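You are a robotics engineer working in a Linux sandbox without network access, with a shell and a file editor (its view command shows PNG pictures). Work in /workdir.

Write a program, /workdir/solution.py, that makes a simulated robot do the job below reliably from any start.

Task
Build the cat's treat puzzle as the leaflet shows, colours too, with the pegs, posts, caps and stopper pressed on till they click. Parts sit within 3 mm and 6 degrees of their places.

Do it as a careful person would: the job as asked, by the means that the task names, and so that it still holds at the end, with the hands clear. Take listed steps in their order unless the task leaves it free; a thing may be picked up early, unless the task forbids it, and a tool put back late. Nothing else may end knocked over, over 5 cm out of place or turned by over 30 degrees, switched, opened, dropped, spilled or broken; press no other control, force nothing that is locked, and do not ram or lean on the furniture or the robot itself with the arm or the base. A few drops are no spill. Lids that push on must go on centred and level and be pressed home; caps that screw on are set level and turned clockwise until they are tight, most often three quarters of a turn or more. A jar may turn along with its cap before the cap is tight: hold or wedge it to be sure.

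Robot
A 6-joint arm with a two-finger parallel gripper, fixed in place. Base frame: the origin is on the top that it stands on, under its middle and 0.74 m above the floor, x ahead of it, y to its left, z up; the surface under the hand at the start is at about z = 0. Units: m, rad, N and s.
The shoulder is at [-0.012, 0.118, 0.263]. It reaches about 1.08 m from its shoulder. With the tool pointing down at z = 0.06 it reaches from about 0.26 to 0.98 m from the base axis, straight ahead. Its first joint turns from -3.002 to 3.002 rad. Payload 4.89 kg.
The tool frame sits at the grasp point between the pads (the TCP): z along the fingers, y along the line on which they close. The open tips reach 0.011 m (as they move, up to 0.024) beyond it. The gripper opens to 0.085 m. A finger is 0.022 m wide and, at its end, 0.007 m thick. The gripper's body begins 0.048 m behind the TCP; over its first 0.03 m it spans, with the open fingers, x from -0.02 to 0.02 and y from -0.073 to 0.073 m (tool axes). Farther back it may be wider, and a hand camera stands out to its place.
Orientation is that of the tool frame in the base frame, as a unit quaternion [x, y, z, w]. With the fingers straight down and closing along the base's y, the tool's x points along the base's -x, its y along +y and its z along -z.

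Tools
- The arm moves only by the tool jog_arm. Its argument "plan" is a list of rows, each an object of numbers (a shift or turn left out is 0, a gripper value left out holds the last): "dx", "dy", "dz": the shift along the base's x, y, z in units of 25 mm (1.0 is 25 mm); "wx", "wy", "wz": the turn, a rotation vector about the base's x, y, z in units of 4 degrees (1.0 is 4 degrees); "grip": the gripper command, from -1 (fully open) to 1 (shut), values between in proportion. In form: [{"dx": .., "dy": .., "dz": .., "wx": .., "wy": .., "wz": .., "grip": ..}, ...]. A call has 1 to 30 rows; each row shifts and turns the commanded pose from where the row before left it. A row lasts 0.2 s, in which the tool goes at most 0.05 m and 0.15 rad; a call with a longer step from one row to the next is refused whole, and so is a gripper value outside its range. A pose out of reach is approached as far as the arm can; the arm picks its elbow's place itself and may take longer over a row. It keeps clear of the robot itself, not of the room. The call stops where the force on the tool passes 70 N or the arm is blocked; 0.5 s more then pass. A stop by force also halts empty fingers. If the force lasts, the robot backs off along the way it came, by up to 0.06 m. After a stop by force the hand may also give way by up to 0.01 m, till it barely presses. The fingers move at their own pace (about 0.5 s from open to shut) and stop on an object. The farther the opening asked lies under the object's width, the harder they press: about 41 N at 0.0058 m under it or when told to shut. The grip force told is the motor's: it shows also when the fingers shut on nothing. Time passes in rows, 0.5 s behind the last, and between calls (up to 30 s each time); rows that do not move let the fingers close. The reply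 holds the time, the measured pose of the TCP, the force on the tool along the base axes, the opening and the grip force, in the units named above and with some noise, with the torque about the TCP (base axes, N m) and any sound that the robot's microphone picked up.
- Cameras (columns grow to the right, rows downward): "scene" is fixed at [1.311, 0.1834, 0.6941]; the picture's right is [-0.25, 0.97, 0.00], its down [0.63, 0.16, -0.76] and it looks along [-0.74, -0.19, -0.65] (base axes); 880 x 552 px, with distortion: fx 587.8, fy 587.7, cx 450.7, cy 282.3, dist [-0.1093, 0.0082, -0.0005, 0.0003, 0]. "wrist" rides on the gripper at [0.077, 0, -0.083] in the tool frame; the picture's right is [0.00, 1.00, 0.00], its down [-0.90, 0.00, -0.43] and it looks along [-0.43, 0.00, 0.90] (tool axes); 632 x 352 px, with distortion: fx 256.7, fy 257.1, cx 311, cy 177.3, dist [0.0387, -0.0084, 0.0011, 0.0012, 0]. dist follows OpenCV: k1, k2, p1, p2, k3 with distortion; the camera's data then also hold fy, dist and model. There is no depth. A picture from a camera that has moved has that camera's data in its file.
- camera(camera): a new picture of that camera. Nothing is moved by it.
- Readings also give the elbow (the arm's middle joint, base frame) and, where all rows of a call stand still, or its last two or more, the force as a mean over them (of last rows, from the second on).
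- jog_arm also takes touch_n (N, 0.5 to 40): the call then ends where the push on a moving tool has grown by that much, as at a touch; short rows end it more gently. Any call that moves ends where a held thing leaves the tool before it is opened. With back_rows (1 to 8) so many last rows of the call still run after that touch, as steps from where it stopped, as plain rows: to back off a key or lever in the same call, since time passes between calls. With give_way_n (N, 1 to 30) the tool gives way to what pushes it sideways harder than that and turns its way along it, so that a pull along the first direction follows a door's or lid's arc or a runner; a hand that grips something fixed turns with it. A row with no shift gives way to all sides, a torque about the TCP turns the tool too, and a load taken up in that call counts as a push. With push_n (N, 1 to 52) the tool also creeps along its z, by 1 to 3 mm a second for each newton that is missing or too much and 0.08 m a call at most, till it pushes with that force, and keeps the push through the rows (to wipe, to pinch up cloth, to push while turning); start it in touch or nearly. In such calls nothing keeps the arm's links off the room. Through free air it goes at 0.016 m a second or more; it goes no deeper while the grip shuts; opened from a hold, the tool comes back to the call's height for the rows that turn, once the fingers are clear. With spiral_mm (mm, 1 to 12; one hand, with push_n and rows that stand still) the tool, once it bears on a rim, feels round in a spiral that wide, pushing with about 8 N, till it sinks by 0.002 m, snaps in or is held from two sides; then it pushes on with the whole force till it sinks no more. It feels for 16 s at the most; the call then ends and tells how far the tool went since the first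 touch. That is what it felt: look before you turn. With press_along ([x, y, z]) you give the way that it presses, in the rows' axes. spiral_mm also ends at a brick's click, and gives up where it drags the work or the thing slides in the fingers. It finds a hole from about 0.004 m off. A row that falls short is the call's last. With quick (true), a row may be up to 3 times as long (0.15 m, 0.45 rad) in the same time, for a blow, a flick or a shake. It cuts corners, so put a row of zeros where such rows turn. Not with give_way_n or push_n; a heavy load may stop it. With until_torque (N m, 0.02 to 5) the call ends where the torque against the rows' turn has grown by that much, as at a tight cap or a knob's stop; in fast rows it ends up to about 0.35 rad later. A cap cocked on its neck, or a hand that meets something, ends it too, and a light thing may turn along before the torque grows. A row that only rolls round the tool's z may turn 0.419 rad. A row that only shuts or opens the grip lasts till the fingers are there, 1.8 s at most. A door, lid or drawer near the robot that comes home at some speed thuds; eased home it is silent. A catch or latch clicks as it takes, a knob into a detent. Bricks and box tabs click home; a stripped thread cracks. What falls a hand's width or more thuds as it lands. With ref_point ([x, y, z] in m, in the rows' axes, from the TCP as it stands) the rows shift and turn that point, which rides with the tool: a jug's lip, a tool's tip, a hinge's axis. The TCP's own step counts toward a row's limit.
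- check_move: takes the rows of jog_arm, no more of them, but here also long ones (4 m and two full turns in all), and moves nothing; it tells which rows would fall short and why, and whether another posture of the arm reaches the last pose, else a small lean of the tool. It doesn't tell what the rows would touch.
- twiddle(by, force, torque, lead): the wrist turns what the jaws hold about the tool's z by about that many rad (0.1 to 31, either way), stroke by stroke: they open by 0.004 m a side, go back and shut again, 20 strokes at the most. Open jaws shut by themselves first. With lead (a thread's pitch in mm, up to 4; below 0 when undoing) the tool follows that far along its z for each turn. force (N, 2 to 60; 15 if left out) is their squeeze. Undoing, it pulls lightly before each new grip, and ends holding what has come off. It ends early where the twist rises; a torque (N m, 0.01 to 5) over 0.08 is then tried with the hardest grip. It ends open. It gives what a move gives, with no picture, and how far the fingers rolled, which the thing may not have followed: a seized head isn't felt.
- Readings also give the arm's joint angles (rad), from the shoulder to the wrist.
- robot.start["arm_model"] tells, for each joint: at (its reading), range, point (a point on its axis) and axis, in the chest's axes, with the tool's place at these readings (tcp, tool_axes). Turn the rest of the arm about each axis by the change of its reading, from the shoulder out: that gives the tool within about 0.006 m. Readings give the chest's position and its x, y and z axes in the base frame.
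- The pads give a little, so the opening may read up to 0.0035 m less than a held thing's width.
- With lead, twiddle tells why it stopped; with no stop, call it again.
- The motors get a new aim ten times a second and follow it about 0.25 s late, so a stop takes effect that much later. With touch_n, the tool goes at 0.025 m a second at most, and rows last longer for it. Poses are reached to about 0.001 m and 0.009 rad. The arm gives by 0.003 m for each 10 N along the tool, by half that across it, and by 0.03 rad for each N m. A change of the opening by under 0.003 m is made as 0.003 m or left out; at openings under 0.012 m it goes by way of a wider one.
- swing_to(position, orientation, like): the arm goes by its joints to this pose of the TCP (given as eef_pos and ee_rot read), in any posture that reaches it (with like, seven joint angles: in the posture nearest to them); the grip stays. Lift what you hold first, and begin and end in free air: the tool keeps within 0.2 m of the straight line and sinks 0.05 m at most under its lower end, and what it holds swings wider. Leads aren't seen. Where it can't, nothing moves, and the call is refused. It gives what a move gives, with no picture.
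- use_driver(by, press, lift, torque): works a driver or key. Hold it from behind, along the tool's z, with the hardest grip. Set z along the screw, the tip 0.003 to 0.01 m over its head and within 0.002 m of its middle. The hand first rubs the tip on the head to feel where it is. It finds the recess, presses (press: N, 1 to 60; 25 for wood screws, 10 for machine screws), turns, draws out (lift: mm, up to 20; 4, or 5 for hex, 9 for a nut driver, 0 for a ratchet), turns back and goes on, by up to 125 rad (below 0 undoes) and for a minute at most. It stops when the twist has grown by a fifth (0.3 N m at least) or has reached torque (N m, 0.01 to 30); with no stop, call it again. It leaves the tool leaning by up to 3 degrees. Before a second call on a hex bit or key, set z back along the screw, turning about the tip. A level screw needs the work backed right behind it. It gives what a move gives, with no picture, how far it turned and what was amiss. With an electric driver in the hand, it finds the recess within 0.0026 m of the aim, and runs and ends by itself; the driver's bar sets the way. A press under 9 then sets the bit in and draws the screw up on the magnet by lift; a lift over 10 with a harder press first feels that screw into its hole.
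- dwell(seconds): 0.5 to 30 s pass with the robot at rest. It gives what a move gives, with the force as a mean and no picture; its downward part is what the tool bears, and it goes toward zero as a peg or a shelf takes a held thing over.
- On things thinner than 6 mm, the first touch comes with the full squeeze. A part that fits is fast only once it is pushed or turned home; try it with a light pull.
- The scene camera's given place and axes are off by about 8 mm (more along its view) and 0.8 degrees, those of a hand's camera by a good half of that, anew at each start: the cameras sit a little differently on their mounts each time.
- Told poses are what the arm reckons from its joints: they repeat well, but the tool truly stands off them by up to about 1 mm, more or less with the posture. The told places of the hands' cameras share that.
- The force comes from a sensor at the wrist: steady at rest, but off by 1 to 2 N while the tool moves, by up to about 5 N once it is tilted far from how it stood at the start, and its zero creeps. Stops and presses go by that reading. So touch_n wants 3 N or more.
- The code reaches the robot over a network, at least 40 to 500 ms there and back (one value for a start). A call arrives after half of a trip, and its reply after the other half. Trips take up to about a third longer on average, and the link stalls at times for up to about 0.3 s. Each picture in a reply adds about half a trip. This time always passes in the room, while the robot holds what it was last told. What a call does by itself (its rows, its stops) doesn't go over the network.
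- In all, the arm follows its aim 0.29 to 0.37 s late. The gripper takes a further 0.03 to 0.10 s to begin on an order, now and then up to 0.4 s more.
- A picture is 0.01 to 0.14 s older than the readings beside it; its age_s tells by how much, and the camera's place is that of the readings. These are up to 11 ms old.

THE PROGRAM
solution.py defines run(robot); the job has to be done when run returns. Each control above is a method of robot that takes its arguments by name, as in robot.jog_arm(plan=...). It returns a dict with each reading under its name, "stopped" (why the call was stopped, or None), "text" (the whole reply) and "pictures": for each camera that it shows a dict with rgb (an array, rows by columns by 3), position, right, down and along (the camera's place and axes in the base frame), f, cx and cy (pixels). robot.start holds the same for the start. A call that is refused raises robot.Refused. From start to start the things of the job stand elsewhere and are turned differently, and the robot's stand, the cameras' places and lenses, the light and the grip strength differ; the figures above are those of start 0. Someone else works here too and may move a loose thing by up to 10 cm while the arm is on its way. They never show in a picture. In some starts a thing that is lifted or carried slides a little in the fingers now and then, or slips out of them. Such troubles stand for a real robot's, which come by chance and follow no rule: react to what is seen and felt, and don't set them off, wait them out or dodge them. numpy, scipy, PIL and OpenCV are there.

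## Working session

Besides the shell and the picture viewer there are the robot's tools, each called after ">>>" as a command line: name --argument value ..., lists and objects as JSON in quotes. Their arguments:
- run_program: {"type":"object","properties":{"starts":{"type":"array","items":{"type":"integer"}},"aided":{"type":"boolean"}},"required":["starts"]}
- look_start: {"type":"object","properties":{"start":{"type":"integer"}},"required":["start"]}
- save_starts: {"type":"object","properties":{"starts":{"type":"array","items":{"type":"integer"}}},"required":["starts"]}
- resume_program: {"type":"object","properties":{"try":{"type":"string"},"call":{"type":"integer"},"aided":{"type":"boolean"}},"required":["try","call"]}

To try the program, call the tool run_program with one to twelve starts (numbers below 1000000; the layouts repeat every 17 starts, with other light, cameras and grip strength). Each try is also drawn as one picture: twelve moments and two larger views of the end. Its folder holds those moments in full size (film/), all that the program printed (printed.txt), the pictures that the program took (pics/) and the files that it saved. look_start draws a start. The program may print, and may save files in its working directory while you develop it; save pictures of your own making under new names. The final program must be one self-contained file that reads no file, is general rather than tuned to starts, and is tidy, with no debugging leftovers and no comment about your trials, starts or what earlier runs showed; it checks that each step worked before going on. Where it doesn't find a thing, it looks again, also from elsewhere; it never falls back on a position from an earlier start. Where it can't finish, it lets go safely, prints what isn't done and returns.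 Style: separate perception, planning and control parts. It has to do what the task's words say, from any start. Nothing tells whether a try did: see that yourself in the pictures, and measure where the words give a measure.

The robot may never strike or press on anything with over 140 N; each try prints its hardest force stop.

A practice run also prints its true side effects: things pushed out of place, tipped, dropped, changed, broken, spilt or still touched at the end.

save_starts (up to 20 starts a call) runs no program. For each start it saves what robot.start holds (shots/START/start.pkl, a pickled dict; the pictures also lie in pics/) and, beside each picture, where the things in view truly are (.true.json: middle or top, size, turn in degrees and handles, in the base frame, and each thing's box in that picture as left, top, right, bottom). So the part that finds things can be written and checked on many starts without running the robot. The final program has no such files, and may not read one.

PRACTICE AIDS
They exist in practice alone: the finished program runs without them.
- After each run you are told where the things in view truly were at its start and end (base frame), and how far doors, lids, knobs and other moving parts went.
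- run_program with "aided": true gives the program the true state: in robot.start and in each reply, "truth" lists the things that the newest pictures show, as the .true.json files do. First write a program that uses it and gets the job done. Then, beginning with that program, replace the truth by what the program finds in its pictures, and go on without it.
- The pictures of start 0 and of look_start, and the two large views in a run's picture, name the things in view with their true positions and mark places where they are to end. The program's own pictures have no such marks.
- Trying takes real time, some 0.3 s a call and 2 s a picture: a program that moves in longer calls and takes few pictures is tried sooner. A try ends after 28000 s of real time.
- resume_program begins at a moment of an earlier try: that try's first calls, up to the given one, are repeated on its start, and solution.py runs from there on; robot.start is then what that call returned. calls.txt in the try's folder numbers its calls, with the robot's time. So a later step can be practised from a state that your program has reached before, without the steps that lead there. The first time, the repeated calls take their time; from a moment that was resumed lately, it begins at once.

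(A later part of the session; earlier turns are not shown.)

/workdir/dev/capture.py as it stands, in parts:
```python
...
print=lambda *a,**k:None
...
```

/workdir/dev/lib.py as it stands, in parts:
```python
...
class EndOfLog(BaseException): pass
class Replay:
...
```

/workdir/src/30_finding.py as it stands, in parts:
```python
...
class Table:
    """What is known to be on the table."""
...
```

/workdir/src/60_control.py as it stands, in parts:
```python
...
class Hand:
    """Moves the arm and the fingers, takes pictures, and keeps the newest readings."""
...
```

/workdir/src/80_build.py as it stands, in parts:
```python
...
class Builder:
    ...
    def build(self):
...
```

View /workdir/runs/022_start217/film.png

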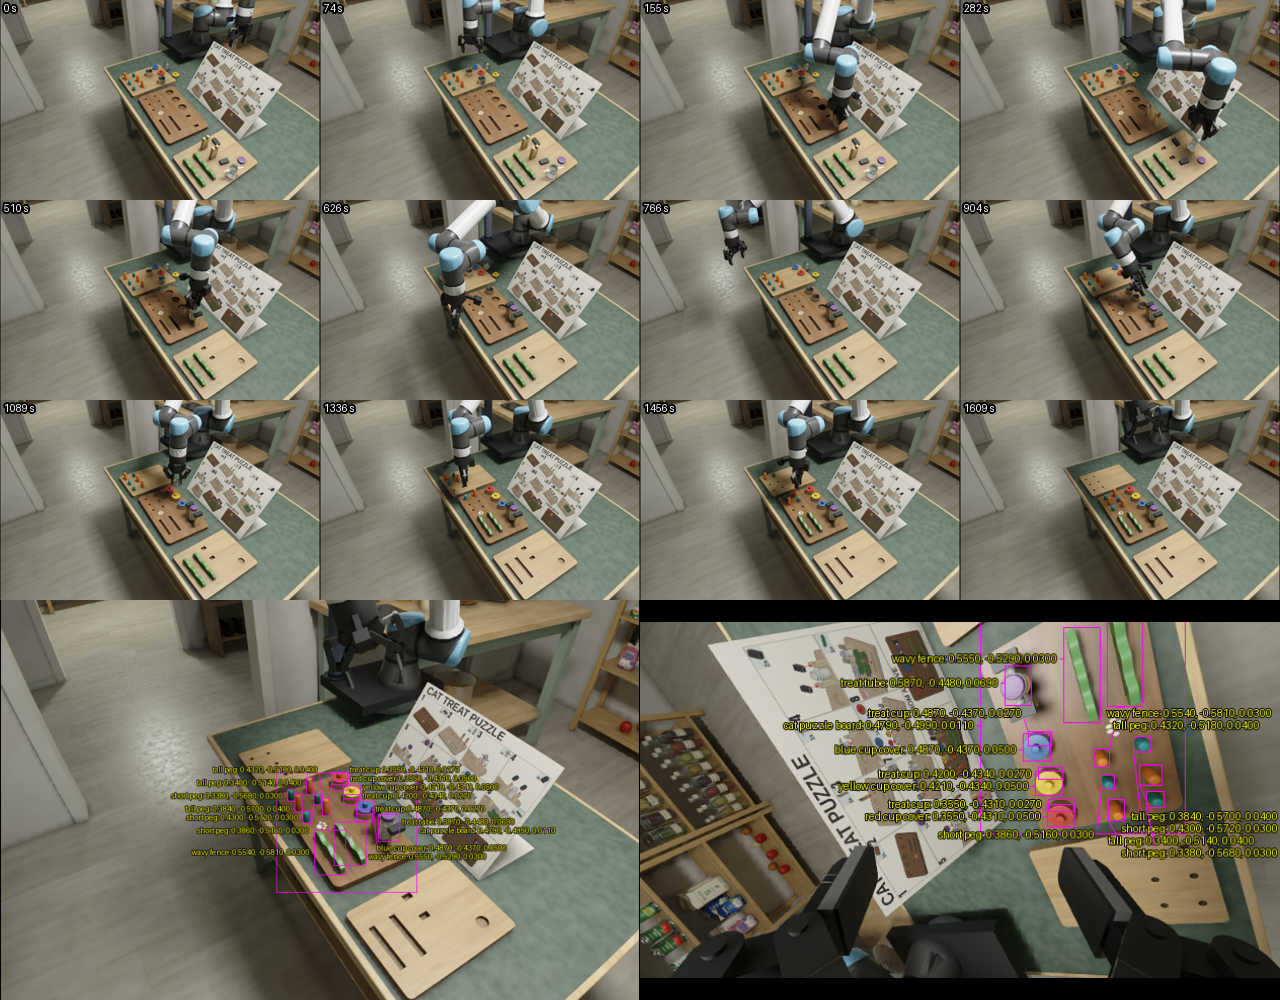

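```bash
cd /workdir && sed -n 1,9p runs/022_start217/trace.txt | cut -c1-200; sed -n 98,172p runs/022_start217/trace.txt | cut -c1-170; echo ======; sed -n 312,350p runs/022_start211/trace.txt | cut -c1-170
```

```text
[4]    board 0.84 [ 475.47 -492.86   -2.81] -3.39903406930873
[10]    calibrated 0.87 [ 479.02 -498.45   -0.06] [-5.46  1.4  -2.45] [0.84 0.85 0.87 0.85]
[13]    leaflet 0 0.48 [ 572.16 -321.39    0.32] -0.9477536851684611
[20]    calibrated 0.86 [ 478.94 -498.7     0.43] [-5.92  1.08 -3.72] [0.84 0.84 0.86 0.84 0.76 0.82 0.84]
[22]    plan (['red', 'yellow', 'blue'], ['orange', 'teal', 'orange', 'teal', 'orange', 'teal'])
[30]    tray 0.87 0.8 [325.78  22.91  -0.58] 4
[41]    tray 0.81 0.8 [-308.32    8.4    -0.01] 4
[41]    parts [('post', 0.59, 0), ('cup', 0.75, 90)] missing []
[46]       track tray 0.79 104 [ 0.15  0.31 -0.09] -0.08
[237]       load 0.52 [0.   0.12 0.08] | swung 0.52 [-0.    0.12 -0.06] -0.3 68
[237]       track board 0.8 140 [-0.64  0.02  0.03] 0.09
[237]       aim error [ 0.5 -0.3] [ 0.2  -0.08 -0.02]
[239]       touch 1.2 [ 0.4 -0.1  1.2] False
[240]       push 14 0.9 [-0.52  1.66 11.81] False
[241]       push 24 -0.3 [-1.45  3.01 22.29] True
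[255]       refit cup 0.05 330 [0.6  0.99 0.  ] tilt 90.0
[255] setback: the cup is not where it was
[262]       refit cup 0.16 389 [-0.01  1.57  1.37] tilt 63.8
[262] setback: the cup is not where it was
[267]       track tray 0.8 169 [ 0.08  0.03 -0.11] 0.08
[267]       refit cup 0.8 310 [ 0.2   0.21 -0.05] tilt 0.0
[267]   take cup tilt 0 [ 253.58 -419.63   35.02]
[271]    pick w 42 open 58 cost 1.4 lean 0 to (-128, 62, 10)
[274]       hover 0.77 0.7 167 [ 0.19 -0.02  0.06] 0.5
[277]       grip 41.4 [0.06 0.17 1.  ] [ 0.34 -0.55  0.29]
[277]       carry 16 rows, foot [26. 42. 42. 42. 42. 42. 42. 42.]
[279]    seat (-128, 62, 10) cost 0.4 lean 0
[280]       load 0.69 [ 0.01  0.09 -0.03] | swung 0.7 [0.05 0.13 0.06] -1.5 164
[280]       track board 0.68 102 [-0.38  0.81 -0.08] -0.04
[281]       aim error [ 0.51 -0.14] [ 0.08 -0.1  -0.04]
[283]       touch -0.0 [ 0.6 -0.5  1.1] False
[284]       push 13 -0.2 [-0.72  2.88 11.99] False
[289]       verify cup 1 0.76 120 [-0.01  0.09  0.  ] 0.4
[298]       track board 0.74 457 [-0.29 -0.73  0.07] -0.01
[298]       refit cup 0.26 395 [1.43 0.67 1.76] tilt 75.9
[298] setback: the cup is not where it was
[307]       track board 0.75 1012 [ 0.04  0.3  -0.15] 0.01
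[307]    hunt cup [ 0.47 -0.63  0.  ] [(0.55, array([ 352.05, -634.14,   21.71]), 109)]
[313]       track board 0.69 384 [-0.34  0.44 -0.05] 0.12
[313]       refit cup 0.21 304 [ 0.77  3.14 -5.12] tilt 113.0
[313] setback: the cup is not where it was
[319]       track tray 0.79 148 [-0.11  0.06 -0.17] -0.04
[319]       refit cup 0.75 316 [-0.19  0.75 -0.29] tilt 0.0
[319]   take cup tilt 0 [ 149.39 -447.4    34.79]
[324]    pick w 42 open 58 cost 1.4 lean 0 to (-62, 62, 10)
[325]       hover 0.75 0.73 168 [-0.03 -0.26  0.11] 1.6
[328]       grip 41.4 [-0.14  0.05  0.44] [ 0.14  0.37 -0.68]
[328]       carry 54 rows, foot [26. 42. 42. 42. 42. 64. 64. 64. 64.]
[333]    seat (-62, 62, 10) cost 0.5 lean 0
[336]       load 0.58 [-0.14  0.11 -0.43] | swung 0.62 [-0.45  0.09 -0.2 ] -2.0 162
[336]       track board 0.76 123 [ 0.77 -0.61  0.11] -0.13
[337]       aim error [-0.03 -0.41] [-0.08 -0.18  0.25]
[339]       touch 0.4 [ 0.  -0.3  1. ] False
[340]       push 13 0.3 [-1.39  2.56 11.81] False
[345]       verify cup 1 0.74 120 [-0.22  0.13  0.06] 0.5
[354]       track tray 0.87 238 [-0.15  0.02  0.15] -0.02
[354]       refit cup 0.26 446 [-1.95 -0.45 -0.7 ] tilt 43.2
[354] setback: the cup is not where it was
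[362]       track tray 0.78 160 [-0.28  0.3  -0.09] 0.02
[362]       refit cup 0.21 325 [-0.45  2.06  2.62] tilt 56.0
[362] setback: the cup is not where it was
[372]       refit cup 0.23 451 [0.12 2.08 1.44] tilt 60.2
[372] setback: the cup is not where it was
[376]    board 0.78 [ 478.57 -498.53    0.17] -2.81428334525937
[380]       track board 0.85 942 [ 0.1  -0.08  0.08] -0.05
[391]    tray 0.83 0.85 [-308.16    8.25    0.01] 4
[399]    tray 0.78 0.87 [326.14  22.91  -0.  ] 4
[399]    parts [('cup', 0.67, 32)] missing []
[408]       track tray 0.78 185 [ 0.08 -0.05 -0.13] -0.05
[408]       refit cup 0.72 435 [ 0.5  -0.28 -0.02] tilt 32.2
[408]   take cup tilt 32 [ 129.16 -313.46   24.12]
[413]    pick w 42 open 58 cost 4.4 lean 16 to (4, 62, 10)
[415]       hover 0.72 0.71 142 [0.23 0.04 0.16] 7.7
[418]       grip 40.7 [-0.07  0.08  0.9 ] [-0.29  0.26  0.04]
[418]       carry 59 rows, foot [ 7. 42. 42. 42. 42. 56. 61. 63. 54.]
[423]    seat (4, 62, 10) cost 0.8 lean 30
[426]       load 0.78 [-0.14 -0.1  -1.11] | swung 0.78 [-0.15 -0.1  -1.1 ] -0.4 132
[426]       track board 0.7 94 [ 0.97 -0.06  0.03] -0.11
[428]       aim error [0.42 0.3 ] [-0.08  0.25 -0.13]
[430]       touch 0.8 [0.4 0.1 1.3] False
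[431]       push 14 0.6 [-0.3   2.82 11.77] False
[435]       verify cup 1 0.8 104 [-0.05 -0.2   0.18] 0.1
[443]       track tray 0.85 176 [-0.04  0.27  0.09] 0.07
[443]       refit red cover 0.73 183 [-0.12  0.4   0.18] tilt 0.0
======
[758]       push 29 3.9 [-2.19  7.84 28.03] False
[759]       push 36 2.4 [-3.58  7.79 35.32] False
[765]       verify short peg 1 0.33 56 [-0.1  -0.11  0.01] 0.1
[773]       track board 0.68 300 [-0.34  0.34 -0.2 ] -0.03
[773]       verify again 0.67 119 [-0.3   1.15  6.88] 9.1
[779]       track board 0.77 113 [-1.11  1.05  0.17] 0.11
[781]    press (-92, -22, 10) touch 6.5
[782]       push 25 6.0 [-1.83  2.72 22.21] False
[783]       push 38 5.7 [-2.09  4.8  36.55] False
[784]       push 52 4.3 [-4.3   6.82 50.07] False
[789]       verify short peg 1 0.34 55 [ 0.06 -0.29  0.02] 0.0
[797]       track board 0.72 356 [ 1.34 -0.27 -0.16] -0.04
[797]       verify again 0.68 140 [-0.28  0.52  4.59] 4.6
[797] setback: the short peg at (-92, -22) mm on the board did not click
[802]       track board 0.86 166 [ 0.01 -0.75  0.08] -0.03
[802]       refit short peg 0.78 79 [ 1.15 -1.26  5.43] tilt 4.0
[802]   take short peg tilt 4 [ 329.84 -491.56   35.34]
[806]    pick w 18 open 34 cost 0.6 lean 4 to (-92, -22, 10)
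[809]       hover 0.74 0.72 55 [ 0.   -0.71 -0.59] 0.7
[812]       grip 18.0 [-0.58 -1.03  0.36] [-0.64 -0.16  0.29]
[812]       carry 8 rows, foot [21. 28. 35. 42. 42. 42. 42. 40.]
[813]       bump stopped in row 2: the force on the tool changed by as much as was asked; the commanded pose now lies on the row's line, as far along as the tool got [-0.
[815]       load 0.49 [-0.16  0.02 -0.57] | swung 0.57 [-0.4   0.    2.01] -18.6 61
[815] setback: the carried part met something
[815]       carry 12 rows, foot [42. 42. 42. 42. 42. 42. 42. 42. 42. 42. 42. 40.]
[817]    seat (-92, -22, 10) cost 0.4 lean 0
[819]       load 0.49 [-0.01  0.13 -0.08] | swung 0.49 [-0.01  0.11 -0.07] 0.0 61
[819]       track board 0.82 100 [-0.09 -0.36  0.04] -0.03
[820]       aim error [-0.52  0.06] [0.26 0.17 0.28]
[822]       touch 5.4 [ 0.7 -0.6  0.5] False
[823]       push 16 4.6 [-0.03  4.   15.17] False
[824]       push 29 -0.3 [ 1.49  8.73 25.09] True
[837]       track tray 0.78 151 [-0.26  0.09  0.09] 0.15
[837]       refit tall peg 0.59 126 [-1.08 -0.39  0.13] tilt 0.0
[837]   take tall peg tilt 0 [ 121.7  -533.77   35.94]
[842]    pick w 18 open 34 cost 0.3 lean 0 to (-92, -76, 10)
[843]       hover 0.72 0.77 71 [ 0.92  0.98 -0.  ] 6.0
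[847]       grip 17.6 [-0.2   0.33 -0.02] [-0.73 -0.91 -0.36]
[848]       carry 40 rows, foot [13. 42. 42. 42. 42. 50. 70. 60.]
```

```bash
cd /workdir && cat dev/pics.py dev/capture.py | head -70; python dev/pics.py 022_start217 3 0.66 242-262
```

```text
exec(open('/workdir/dev/lib.py').read())
# usage: pics.py RUN cols scale call call ...   (a-b = all wrist pictures in that range)
L=load_log(sys.argv[1]);cols,k=int(sys.argv[2]),float(sys.argv[3]);ims=[]
for a in sys.argv[4:]:
    lo,hi=(a.split('-')*2)[:2]
    for i in range(int(lo),int(hi)+1):
        n,_,r=L[i]
        if n=='camera' and isinstance(r,dict):
            for c,p in r['pictures'].items():
                if c=='wrist' or lo==hi:
                    ims.append(label(cv2.resize(cv2.imdecode(p['rgb'],1)[:,:,::-1],None,fx=k,fy=k,interpolation=cv2.INTER_AREA if k<1 else cv2.INTER_CUBIC),i))
grid(ims,cols);print(len(ims))
# replay a run with the src it was made with; saves in-hand fits and table states
import sys,pickle,os
src=sys.argv[2]
exec(open('/workdir/dev/lib.py').read().replace("/workdir/src/*.py",src+"/*.py"))
run_=sys.argv[1]
rob=Replay(run_,int(sys.argv[3]) if len(sys.argv)>3 else None)
caps=[];states=[]
_fl=fit_load
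def fit_load(load,view):
    r=_fl(load,view)
    caps.append(dict(call=rob.count,shape=load.shape.name,prior=load.pose,post=r.pose,score=r.score,mount=view.camera.mount,gains=view.camera.gains,pinch=b.pilot.pinch.width,board=b.table.board.pose))
    return r
def state(tag,part=None):
    t=b.table
    states.append(dict(call=rob.count,tag=tag,part=part and (part.shape.name,part.pose),loose=[(p.shape.name,p.pose,p.score) for p in t.loose],seated=[(p.shape.name,p.spot) for p in t.seated],slabs=[(s.shape.name,s.pose) for s in t.slabs],mount=b.hand.wrist_camera.mount,gains=b.hand.wrist_camera.gains,tool=b.hand.tool))
_ex=Surveyor.examine
def examine(self,part):
    state('before',part);r=_ex(self,part);state('after',part);return r
Surveyor.examine=examine
print=lambda *a,**k:None
b=Builder(rob)
try: b.build()
except EndOfLog as e: sys.stdout.write('end %s\n'%e)
state('end')
pickle.dump(caps,open(run_+'/loads.pkl','wb'));pickle.dump(states,open(run_+'/states.pkl','wb'))
sys.stdout.write('%s %d caps, count %d\n'%(run_,len(caps),rob.count))Traceback (most recent call last):
  File "/workdir/dev/pics.py", line 3, in <module>
    L=load_log(sys.argv[1]);cols,k=int(sys.argv[2]),float(sys.argv[3]);ims=[]
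  File "<string>", line 23, in load_log
FileNotFoundError: [Errno 2] No such file or directory: '022_start217'
```

View /workdir/dev/z.png

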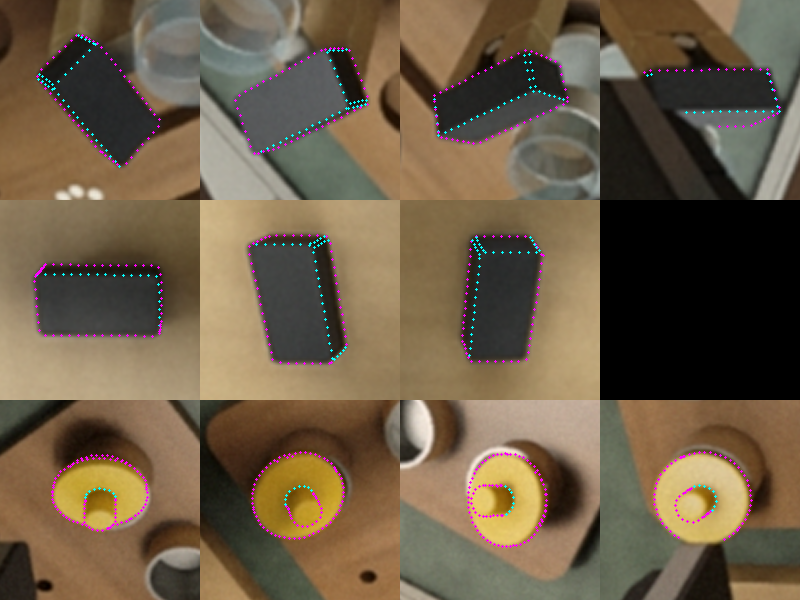

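```bash
cd /workdir && export OMP_NUM_THREADS=1; python dev/pics.py runs/022_start217 3 0.66 242-262; time python dev/capture.py runs/022_start217 dev/src_022 410; python - <<'EOF'
import pickle,numpy as np
S=pickle.load(open('/workdir/runs/022_start217/states.pkl','rb'))
for s in S:
    if s['part'] and s['part'][0]=='cup':
        print(s['call'],s['tag'],(s['part'][1][:3,3]*1e3).round(),[( (p[:3,3]*1e3).round(),round(np.degrees(np.arccos(p[2,2]))),round(sc,2)) for n,p,sc in s['loose'] if n=='cup'])
EOF
```

```text
6
end 410 jog_arm
runs/022_start217 9 caps, count 410
247 before [ 616. -758.   21.] [(array([ 253., -420.,   18.]), 0, 0.66), (array([ 150., -448.,   18.]), 0, 0.64), (array([ 616., -758.,   21.]), 90, 0.75)]
255 after [ 616. -758.   21.] [(array([ 253., -420.,   18.]), 0, 0.66), (array([ 150., -448.,   18.]), 0, 0.64), (array([ 549., -714.,   18.]), 68, 0.44)]
256 before [ 549. -714.   18.] [(array([ 253., -420.,   18.]), 0, 0.66), (array([ 150., -448.,   18.]), 0, 0.64), (array([ 549., -714.,   18.]), 68, 0.44)]
262 after [ 549. -714.   18.] [(array([ 253., -420.,   18.]), 0, 0.66), (array([ 150., -448.,   18.]), 0, 0.64), (array([ 470., -646.,   25.]), 70, 0.46)]
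263 before [ 253. -420.   18.] [(array([ 253., -420.,   18.]), 0, 0.66), (array([ 150., -448.,   18.]), 0, 0.64), (array([ 470., -646.,   25.]), 70, 0.46)]
267 after [ 254. -420.   18.] [(array([ 254., -420.,   18.]), 0, 0.8), (array([ 150., -448.,   18.]), 0, 0.64), (array([ 470., -646.,   25.]), 70, 0.46)]
291 before [ 470. -646.   25.] [(array([ 150., -448.,   18.]), 0, 0.64), (array([ 470., -646.,   25.]), 70, 0.46)]
298 after [ 470. -646.   25.] [(array([ 150., -448.,   18.]), 0, 0.64)]
307 before [ 352. -618.   27.] [(array([ 150., -448.,   18.]), 0, 0.64), (array([ 352., -618.,   27.]), 109, 0.55)]
313 after [ 352. -618.   27.] [(array([ 150., -448.,   18.]), 0, 0.64), (array([ 209., -586.,   35.]), 52, 0.47)]
314 before [ 150. -448.   18.] [(array([ 150., -448.,   18.]), 0, 0.64), (array([ 209., -586.,   35.]), 52, 0.47)]
319 after [ 149. -447.   18.] [(array([ 149., -447.,   18.]), 0, 0.75), (array([ 209., -586.,   35.]), 52, 0.47)]
347 before [ 209. -586.   35.] [(array([ 209., -586.,   35.]), 52, 0.47)]
354 after [ 209. -586.   35.] [(array([ 132., -593.,   16.]), 56, 0.45)]
355 before [ 132. -593.   16.] [(array([ 132., -593.,   16.]), 56, 0.45)]
362 after [ 132. -593.   16.] [(array([ -31., -600.,   12.]), 47, 0.47)]
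363 before [ -31. -600.   12.] [(array([ -31., -600.,   12.]), 47, 0.47)]
372 after [ -31. -600.   12.] [(array([ 104., -600.,   27.]), 58, 0.72)]
399 before [ 129. -322.   10.] [(array([ 129., -322.,   10.]), 32, 0.67)]
408 after [ 129. -323.   10.] [(array([ 129., -323.,   10.]), 32, 0.72)]
real	1m54.848s
user	1m55.900s
sys	0m1.366s
```

View /workdir/dev/z.png

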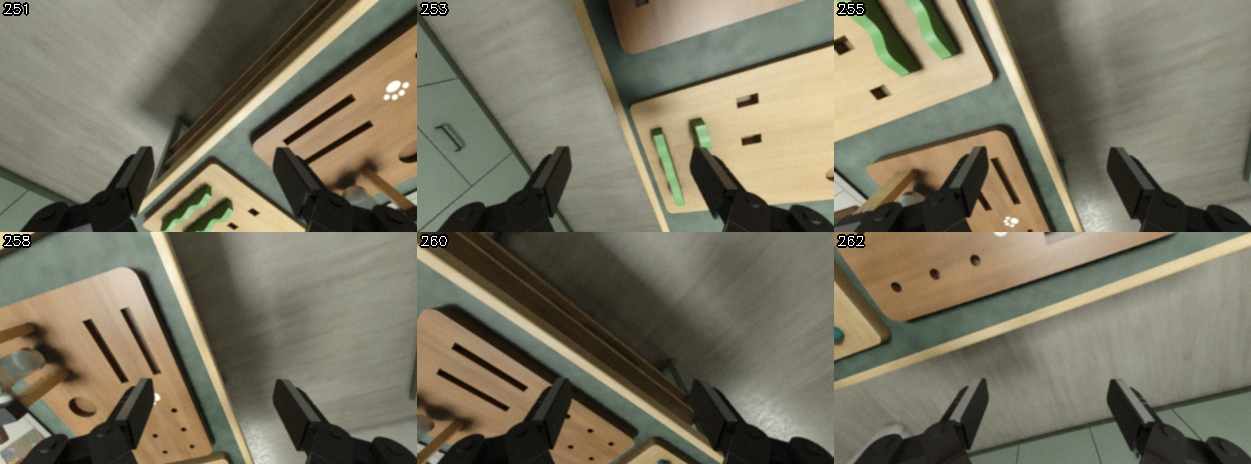

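```bash
cd /workdir && sed -n 225,408p src/20_vision.py; grep -n "class Thing" -A42 src/10_models.py
```

```text
    keep = np.unique(np.linspace(0, len(points) - 1, min(64, len(points))).astype(int))
    return points[keep], tangents[keep], (weight[keep] / weight[keep].sum()).astype(np.float32)


def sweep(shape, poses, shifts, views, blur):
    """Scores every pose at every shift (in the base frame) by the edges and the colour that the views show."""
    total = np.zeros((len(poses), len(shifts)), np.float32)
    for view in views:
        maps, eye, onto = view.edge_maps(blur), view.eye, view.K @ view.pose[:3, :3].T
        moves = (shifts @ onto.T).astype(np.float32).T.copy()

        def pixels(points):
            h = ((points - eye) @ onto.T).astype(np.float32)
            nearness = 1 / np.maximum(h[:, 2:] + moves[2], np.float32(1e-3))
            return (h[:, :1] + moves[0]) * nearness, (h[:, 1:2] + moves[1]) * nearness

        for row, T in zip(total, poses):
            points, tangents, weight = sketch(shape, tuple(np.round(7 * unit(to_local(T, eye) - shape.centre)).astype(int)))
            if len(points) < 5:
                row += UNSEEN
                continue
            points, _, normal = projected(view, T, points, tangents)
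            bins = np.round(np.arctan2(normal[:, 1], normal[:, 0]) / np.pi * EDGE_BINS) % EDGE_BINS
            u, v = pixels(points)
            v = np.clip(v, 0, view.height - 1) + (bins[:, None] * view.height).astype(np.float32)
            score = weight @ cv2.remap(maps, u, v, cv2.INTER_NEAREST, borderValue=UNSEEN * 255) / 255
            if shape.colour:
                u, v = pixels(apply(T, shape.core))
                tint = cv2.remap(view.tint(shape.colour), u, v, cv2.INTER_NEAREST, borderValue=UNSEEN)
                score = 0.6 * score + 0.4 * tint.mean(axis=0)
            row += score
    return total / len(views)


@dataclass
class Matches:
    """Model edge points in one view, each with the nearest edge that the picture has along its normal."""
    view: View
    points: np.ndarray          # in the model's frame
    normal: np.ndarray
    target: np.ndarray
    weight: np.ndarray
    strength: np.ndarray        # 0 where no edge was found, 1 for a clear one

    def residuals(self, T):
        """Distances in pixels, and their gradients with respect to the points' places in the base frame."""
        camera, K = self.view.pose, self.view.K
        world = apply(T, self.points)
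        local = to_local(camera, world)
        scaled = self.normal * (K[0, 0], K[1, 1]) / local[:, 2:]
        gradient = np.c_[scaled, -(scaled * local[:, :2]).sum(axis=1) / local[:, 2]] @ camera[:3, :3].T
        return ((self.view.project(world) - self.target) * self.normal).sum(axis=1), gradient, world


def match_edges(view, shape, T, reach, others):
    points, tangents, weight = shape.visible_edges(to_local(T, view.eye))
    seen = view.unhidden(apply(T, points), others) if len(points) else np.zeros(0, bool)
    return match_points(view, T, points[seen], tangents[seen], weight[seen], reach) if seen.sum() > 3 else None


def match_points(view, T, points, tangents, weight, reach):
    _, uv, normal = projected(view, T, points, tangents)
    steps = np.arange(-reach - 1, reach + 1.01, 0.5)
    line = uv[:, None] + steps[:, None] * normal[:, None]
    beside = np.c_[-normal[:, 1], normal[:, 0]][:, None] * 0.8
    profile = (sample(view.lab, line + beside, cv2.INTER_CUBIC) + sample(view.lab, line - beside, cv2.INTER_CUBIC)) / 2
    change = np.linalg.norm(profile[:, 2:] - profile[:, :-2], axis=2)
    steps, middle = steps[2:-2], change[:, 1:-1]
    contrast = middle / (profile[:, 2:-2, 0] + 20) * ((middle >= change[:, :-2]) & (middle >= change[:, 2:]))
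    best = (np.sqrt(np.minimum(contrast, 0.2)) * np.exp(-(steps / reach) ** 2 / 2)).argmax(axis=1)
    rows = np.arange(len(best))
    a, b, c = (change[rows, best + k] for k in range(3))
    offset = steps[best] + 0.25 * np.clip((a - c) / np.minimum(a - 2 * b + c, -1e-6), -2, 2)
    return Matches(view, points, normal, uv + offset[:, None] * normal, weight, ramp(contrast[rows, best], 0.015, 0.06))


def nudged(T, step, pivot):
    """The pose shifted by step[:3] and turned by step[3:] about a point of its own."""
    R = rot(step[3:]) @ T[:3, :3]
    return pose(apply(T, pivot) + step[:3] - R @ pivot, R)


def stiffness(shift, turn, axes=np.eye(3)):
    """Prior information on a pose from the spreads (mm, degrees) of its shifts and turns along given axes."""
    information = np.zeros((6, 6))
    information[:3, :3] = axes @ np.diag(1 / (np.array(shift, float) * MM) ** 2) @ axes.T
    information[3:, 3:] = axes @ np.diag(1 / (np.array(turn, float) * DEG) ** 2) @ axes.T
    return information


LOOSE = stiffness((10, 10, 10), (20, 20, 20))
LEVEL = stiffness((20, 20, 0.3), (0.1, 0.1, 20))


def fit(shape, start, views, prior=LOOSE, others=(), reaches=(4, 3, 2, 1.5), shaded=False):
    """Pulls a model onto the edges in the views; gives a Thing scored by how much of it they confirm."""
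    T = start
    for reach in reaches:
        found = [m for m in (match_edges(view, shape, T, reach, others) for view in views) if m]
        for _ in range(3):
            offset = np.r_[apply(T, shape.centre) - apply(start, shape.centre), rotvec(T[:3, :3] @ start[:3, :3].T)]
            normal_matrix, pull = prior.copy(), prior @ offset
            for m in found:
                residual, gradient, world = m.residuals(T)
                J = np.c_[gradient, np.cross(world - apply(T, shape.centre), gradient)]
                weight = m.weight * m.strength / (1 + (residual / (0.3 * reach)) ** 2)
                normal_matrix += J.T @ (J * weight[:, None])
                pull += J.T @ (weight * residual)
            T = nudged(T, -np.linalg.solve(normal_matrix, pull), shape.centre)
    return judged(shape, T, views, others, shaded)


def judged(shape, T, views, others=(), shaded=False):
    """A Thing scored by the share of its edges, and unless the hand shades it of its colour, that the views bear out."""
    edge_sum, edge_weight, tints, colour = 0.0, 12.0, [], None if shaded else shape.colour
    for view in views:
        m = match_edges(view, shape, T, 2, others)
        if m:
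            edge_sum += (m.weight * m.strength * np.exp(-m.residuals(T)[0] ** 2 / (2 * 0.8 ** 2))).sum()
            edge_weight += m.weight.sum()
        if m and colour:
            core = apply(T, shape.core)
            seen = view.unhidden(core, [o for o in others if isinstance(o.shape, PartShape)]) & view.shows(core)
            tints += list(sample(view.colour(colour), view.project(core)[None])[0][seen])
    tint = ramp(np.sum(tints) / (len(tints) + 2), 0, 0.6) if colour else 1.0
    score = edge_sum / edge_weight * (0.3 + 0.7 * tint) / shape.clarity
    return Thing(shape, T, float(score), float((score - 0.3) * edge_weight), float(edge_weight))


def calibrate(camera, views, board, board_prior=stiffness((30, 30, 1), (0.2, 0.2, 20)),
              mount_prior=stiffness((6, 6, 6), (1, 1, 1))):
    """Finds how the wrist camera truly sits, together with the board's pose, from views of the board and at last also
    from the pads that show in them."""
    T = board
    prior = np.zeros((12, 12))
    prior[:6, :6], prior[6:, 6:] = board_prior, mount_prior
    for reach in (6, 4, 3, 4, 3, 2, 1.5, 1.5) if camera.calibrated else (12, 10, 8, 6, 4, 3, 2, 1.5, 1.5):
        found = [(m, False) for m in (match_edges(view, BOARD, T, reach, ()) for view in views) if m]
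        if camera.calibrated and reach < 5:
            found += [(match_points(view, view.tool, *pad_edges(view.opening), reach), True) for view in views]
        for _ in range(3):
            offset = np.r_[T[:3, 3] - board[:3, 3], rotvec(T[:3, :3] @ board[:3, :3].T),
                           camera.mount[:3, 3], rotvec(camera.mount[:3, :3])]
            normal_matrix, pull = prior.copy(), prior @ offset
            for m, on_hand in found:
                residual, gradient, world = m.residuals(m.view.tool if on_hand else T)
                inner, local = gradient @ m.view.pose[:3, :3], to_local(m.view.pose, world)
                outer = np.c_[gradient, np.cross(world - T[:3, 3], gradient)] * (not on_hand)
                J = np.c_[outer, -inner, -np.cross(local, inner)]
                weight = m.weight * m.strength / (1 + (residual / (0.3 * reach)) ** 2)
                normal_matrix += J.T @ (J * weight[:, None])
                pull += J.T @ (weight * residual)
            step = -np.linalg.solve(normal_matrix, pull)
            T = nudged(T, step[:6], np.zeros(3))
            camera.mount = camera.mount @ pose(step[6:9], rot(step[9:]))
    camera.calibrated = True
    for view in views:
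        view.cache.clear()
    return judged(BOARD, T, views)


def peaks(scores, poses, shifts, count, apart):
    """The best poses of a sweep that differ from each other by a distance or by a large turn."""
    chosen = []
    for flat in np.argsort(-scores, axis=None)[:60 * count]:
        i, j = np.unravel_index(flat, scores.shape)
        T = shifted(poses[i], shifts[j])
        if all(gap(T, other)[0] > apart or gap(T, other)[1] > 25 * DEG for _, other in chosen):
            chosen.append((scores[i, j], T))
            if len(chosen) == count:
                break
    return chosen


def find_slab(shape, views, centre, half, yaws=np.arange(0, 360, 4) * DEG, others=(), count=10):
    """Searches a square of the table for the board, a tray or the leaflet; gives the fits, best first."""
    poses = [flat_pose(centre[0], centre[1], 0, yaw) for yaw in yaws]
    shifts = square_grid(half, 0.009)
    for other in others:
        apart = np.linalg.norm(shifts[:, :2] + centre[:2] - other.centre[:2], axis=1)
        shifts = shifts[apart > (0.11 if shape is LEAFLET else 0.19)]
    prior = LEVEL if views[0].camera.calibrated else stiffness((30, 30, 6), (0.7, 0.7, 20))
    fits = []
    for _, rough in peaks(sweep(shape, poses, shifts, views, 5.0), poses, shifts, count, 0.03):
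416:class Thing:
417-    shape: object
418-    pose: np.ndarray
419-    score: float = 0.0          # the share of it that pictures confirmed
420-    evidence: float = 0.0       # how much of the pictures it explained
421-    seen: float = 0.0           # how many of its edge points they could show
422-
423-    @property
424-    def centre(self):
425-        return apply(self.pose, self.shape.centre)
426-
427-    @property
428-    def tilt(self):
429-        return angle_between(self.pose[:3, 2], Z)
430-
431-    def distance(self, points):
432-        return self.shape.distance(to_local(self.pose, points))
433-
434-    def hides(self, points, eye):
435-        return self.shape.hides(to_local(self.pose, points), to_local(self.pose, eye))
436-
437-    def bears(self, other):
438-        return self.distance(other.centre[None] * (1, 1, 0))[0] < MM
439-
440-
441-def tip_reach(opening):
442-    """How far the fingertips reach beyond the TCP at an opening; the fingers swing on links."""
443-    link = 57.15 * MM
444-    return 24 * MM - link + np.sqrt(link ** 2 - (opening / 2 - 6 * MM) ** 2)
445-
446-
447-@functools.lru_cache(maxsize=None)
448-def hand_boxes(opening):
449-    """The hand as boxes (low corner, high corner) in the tool frame; the first two are the pads."""
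450-    w, tip = opening / MM / 2, tip_reach(opening) / MM
451-    finger = [((-11, w, tip - 37.5), (11, w + 7, tip)),
452-              ((-8, w + 7, tip - 12), (8, w + 11.5, tip - 2)),
453-              ((-9, w + 7, tip - 40), (9, w + 14, tip - 12)),
454-              ((-18, w, tip - 54), (18, w + 33, tip - 38)),
455-              ((-19.5, w / 2, -66), (19.5, w + 33, tip - 52)),
456-              ((-19.5, 0, -98), (19.5, 73, -58))]
457-    boxes = []
458-    for low, high in finger:
```

```bash
cd /workdir && cat dev/lib.py dev/t_cap.py | cut -c1-220
```

```text
import glob,pickle,json,sys,time,os
for _f in sorted(glob.glob('/workdir/src/*.py')): exec(compile(open(_f).read(),_f,'exec'))
np.set_printoptions(suppress=True,linewidth=160,precision=2)
def draw(view,things,k=1,others=()):
    im=cv2.resize(view.rgb[:,:,::-1],None,fx=k,fy=k,interpolation=cv2.INTER_CUBIC)
    for t in things:
        P,tg,w=t.shape.visible_edges(to_local(t.pose,view.eye));P,uv,n=projected(view,t.pose,P,tg)
        if not len(P): continue
        ok=view.unhidden(P,[o for o in others if o is not t])
        for q,ww in zip(uv[ok],w[ok]): cv2.circle(im,(int((q[0]+.5)*k),int((q[1]+.5)*k)),0 if k<2 else 1,(255,0,255) if ww==1 else (255,255,0),-1)
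    return im
def grid(ims,cols,out='/workdir/dev/z.png'):
    h=max(i.shape[0] for i in ims);w=max(i.shape[1] for i in ims)
    ims=[np.pad(i,((0,h-i.shape[0]),(0,w-i.shape[1]),(0,0))) for i in ims]
    while len(ims)%cols: ims.append(np.zeros_like(ims[0]))
    cv2.imwrite(out,np.vstack([np.hstack(ims[i:i+cols]) for i in range(0,len(ims),cols)]))
def label(im,s):
    im=np.ascontiguousarray(im);cv2.putText(im,str(s),(3,13),0,0.45,(0,0,0),3);cv2.putText(im,str(s),(3,13),0,0.45,(255,255,255),1);return im
def truth(s): return json.load(open(f'/workdir/shots/{s%17}/pics/000_scene.true.json'))['things']
def load_log(path):
    out=[]
    for p in sorted(glob.glob(path+'/log*.pkl')) if os.path.isdir(path) else [path]:
        with open(p,'rb') as f:
            while True:
                try: out.append(pickle.load(f))
                except Exception: break
    return out
def decoded(reply):
    return {**reply,'pictures':{c:{**p,'rgb':cv2.imdecode(p['rgb'],1)} for c,p in reply['pictures'].items()}}
class EndOfLog(BaseException): pass
class Replay:
    class Refused(Exception): pass
    def __init__(s,path,until=None): s.log=load_log(path)[:until]; s.start=decoded(s.log[0][2]); s.count=0
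    def __getattr__(s,name):
        def call(**a):
            s.count+=1
            if s.count>=len(s.log) or s.log[s.count][0]!=name: raise EndOfLog(f'{s.count} {name}')
            r=s.log[s.count][2]
            if isinstance(r,str): raise s.Refused(r)
            return decoded(r)
        return call
def rundir(n): return glob.glob(f'/workdir/runs/{int(n):03d}_*')[0]
NAMES={'treat cup':CUP,'red cup cover':COVERS['red'],'yellow cup cover':COVERS['yellow'],'blue cup cover':COVERS['blue'],'wavy fence':FENCE,'treat tube':TUBE,'tall peg':PEGS['orange'],'short peg':PEGS['teal'],'forked pos
def log_views(L,cam,which='wrist'):
    out=[];r0=L[0][2]
    for i,(n,a,r) in enumerate(L):
        if isinstance(r,str): continue
        if 'eef_pos' in r: r0=r
        if n=='camera' and which in r['pictures']:
            T=pose(r0['eef_pos'],Rotation.from_quat(r0['ee_rot']).as_matrix())
            v=View(decoded(r)['pictures'][which],cam,*((T,round(r0['width'],4)) if which=='wrist' else ()));v.call=i;v.truth=r.get('truth');out.append(v)
    return out
def merged_truth(L):
    out=[]
    for n,a,r in L:
        for t in (r.get('truth') or []) if isinstance(r,dict) else []:
            if not any(o['name']==t['name'] and np.linalg.norm(np.subtract(o['centre'],t['centre']))<.004 for o in out): out.append(t)
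    return out
def load_set(run):
    L=load_log(run);cam=Camera();cam.mount,P=pickle.load(open(run+'/set.pkl','rb'));cam.calibrated=True
    return log_views(L,cam),[Thing(s,p) for s,p in zip((BOARD,LEAFLET,TRAY,TRAY),P)],[t for t in merged_truth(L) if t['name'] in NAMES]
def crops(p,V,others=(),text='',n=4,size=200,dots=True):
    out=[]
    for v in views_of(p.centre,V,n):
        c=v.project(p.centre);h=max(p.shape.radius*1.4,.03)*v.K[0,0]/to_local(v.pose,p.centre)[2];k=size/2/h
        M=np.array([[k,0,size/2-k*c[0]],[0,k,size/2-k*c[1]]]);im=cv2.warpAffine(v.rgb[:,:,::-1].copy(),M,(size,size),flags=cv2.INTER_CUBIC)
        P,tg,w=p.shape.visible_edges(to_local(p.pose,v.eye));P,uv,_=projected(v,p.pose,P,tg);ok=v.unhidden(P,others)
        for q,ww in zip(uv[ok]@M[:,:2].T+M[:,2],w[ok]):
            if dots: cv2.circle(im,(int(round(q[0])),int(round(q[1]))),1,(255,0,255) if ww==1 else (255,255,0),-1)
        out.append(im)
    out+=[np.zeros((size,size,3),np.uint8)]*(n-len(out));out[0]=label(out[0],text);return out
exec(open('/workdir/dev/lib.py').read())
def shapes(): return {s.name:s for s in (*KIT,BOARD,TRAY,LEAFLET)}
def table_from(st):
    SH=shapes();tb=Table();sl=[Thing(SH[n],p) for n,p in st['slabs']];tb.board,tb.leaflet,tb.trays=sl[0],sl[1],sl[2:]
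    tb.loose=[Thing(SH[n],p,s) for n,p,s in st['loose']]
    steps=leaflet_steps(['red','yellow','blue'],['orange','teal','orange','teal','orange','teal']);tb.places=[p for s in steps for p in s]
    tb.seated=[p for n,s in st['seated'] for p in tb.places if p.shape.name==n and p.spot==s]
    return tb
def cases(runs,name,most=400):
    out=[]
    for run_ in runs:
        if not os.path.exists(run_+'/states.pkl'): continue
        S=pickle.load(open(run_+'/states.pkl','rb'));L=load_log(run_)[:most]
        cam=Camera();cam.mount,cam.gains,cam.calibrated=S[0]['mount'],S[0]['gains'],True
        V=log_views(L,cam)
        for a,b in zip(S[::2],S[1::2]):
            if a['part'] and a['part'][0]==name and b['call']<most:
                out.append((run_[-7:]+':%d'%b['call'],a,b,[v for v in V if a['call']<v.call<=b['call']]))
    return out
def cap_variant(w,l,h,crease,pw=12.6,pl=30.6):
    block = Prism(rectangle(w, l), (13.4-h)/2, (13.4+h)/2, pocket=Prism(rectangle(pw, pl), -9, 10))
    return PartShape("cap", (19, 37, 13.4), "black", [block], CAP.pinches, False, (0, 25, 90, 180), crease=crease)
if __name__=='__main__' and sys.argv[0].endswith('t_cap.py'):
    C=cases(sorted(glob.glob('runs/016_start*')),'cap')
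    pickle.dump(None,open('/dev/null','wb'))
    ims=[]
    for tag,a,b,V in C:
        p=Thing(CAP,b['part'][1]);ims+=crops(p,V,text=tag+' %d'%(p.tilt/DEG),n=2,size=160,dots=False)
    grid(ims,10);print(len(C))
```

```bash
cd /workdir && cat > dev/searches.py <<'EOF'
# replay a run with its own src; saves the inputs of every Table.search call
import sys,pickle,os
src=sys.argv[2]
exec(open('/workdir/dev/lib.py').read().replace("/workdir/src/*.py",src+"/*.py"))
run_=sys.argv[1]
rob=Replay(run_,int(sys.argv[3]) if len(sys.argv)>3 else None)
out=[]
_wv=Hand.wrist_view
def wv(self):
    v=_wv(self);v.call=rob.count;return v
Hand.wrist_view=wv
_se=Table.search
def search(t,views,tiles,shapes,*a,**k):
    st=dict(call=rob.count,views=[v.call for v in views],tiles=tiles,shapes=[s.name for s in shapes],aloft=bool(a or k),loose=[(p.shape.name,p.pose,p.score) for p in t.loose],seated=[(p.shape.name,p.spot) for p in t.seated],slabs=[(s.shape.name,s.pose) for s in t.slabs],mount=b.hand.wrist_camera.mount,gains=b.hand.wrist_camera.gains)
    out.append(st)
    if len(sys.argv)>4: raise EndOfLog('first')
    n=len(t.loose);_se(t,views,tiles,shapes,*a,**k)
    st['found']=[(p.shape.name,p.pose,p.score,p.seen) for p in t.loose[n:]]
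Table.search=search
print=lambda *a,**k:None
b=Builder(rob)
try: b.build()
except EndOfLog as e: pass
pickle.dump(out,open(run_+'/searches.pkl','wb'))
sys.stdout.write('%s %d searches, count %d\n'%(run_,len(out),rob.count))
EOF
export OMP_NUM_THREADS=1
( for r in runs/022_start217; do python dev/searches.py $r dev/src_022 410; done;  for r in runs/022_start{19,204,205,211,214,209}; do python dev/searches.py $r dev/src_022 80 first; done ) > /tmp/s1.txt 2>&1 &
( python dev/searches.py runs/022_start26 dev/src_022 230; for r in runs/021_start*; do python dev/searches.py $r dev/src_021 80 first; done ) > /tmp/s2.txt 2>&1; wait; cat /tmp/s1.txt /tmp/s2.txt
```

```text
runs/022_start217 10 searches, count 410
runs/022_start19 1 searches, count 42
runs/022_start204 1 searches, count 40
runs/022_start205 1 searches, count 43
runs/022_start211 1 searches, count 43
runs/022_start214 1 searches, count 40
runs/022_start209 1 searches, count 39
runs/022_start26 2 searches, count 230
runs/021_start111 1 searches, count 42
runs/021_start17 1 searches, count 40
runs/021_start19 1 searches, count 42
runs/021_start21 1 searches, count 39
runs/021_start26 1 searches, count 42
runs/021_start3 1 searches, count 40
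runs/021_start32 1 searches, count 40
runs/021_start37 1 searches, count 41
runs/021_start38 1 searches, count 39
```

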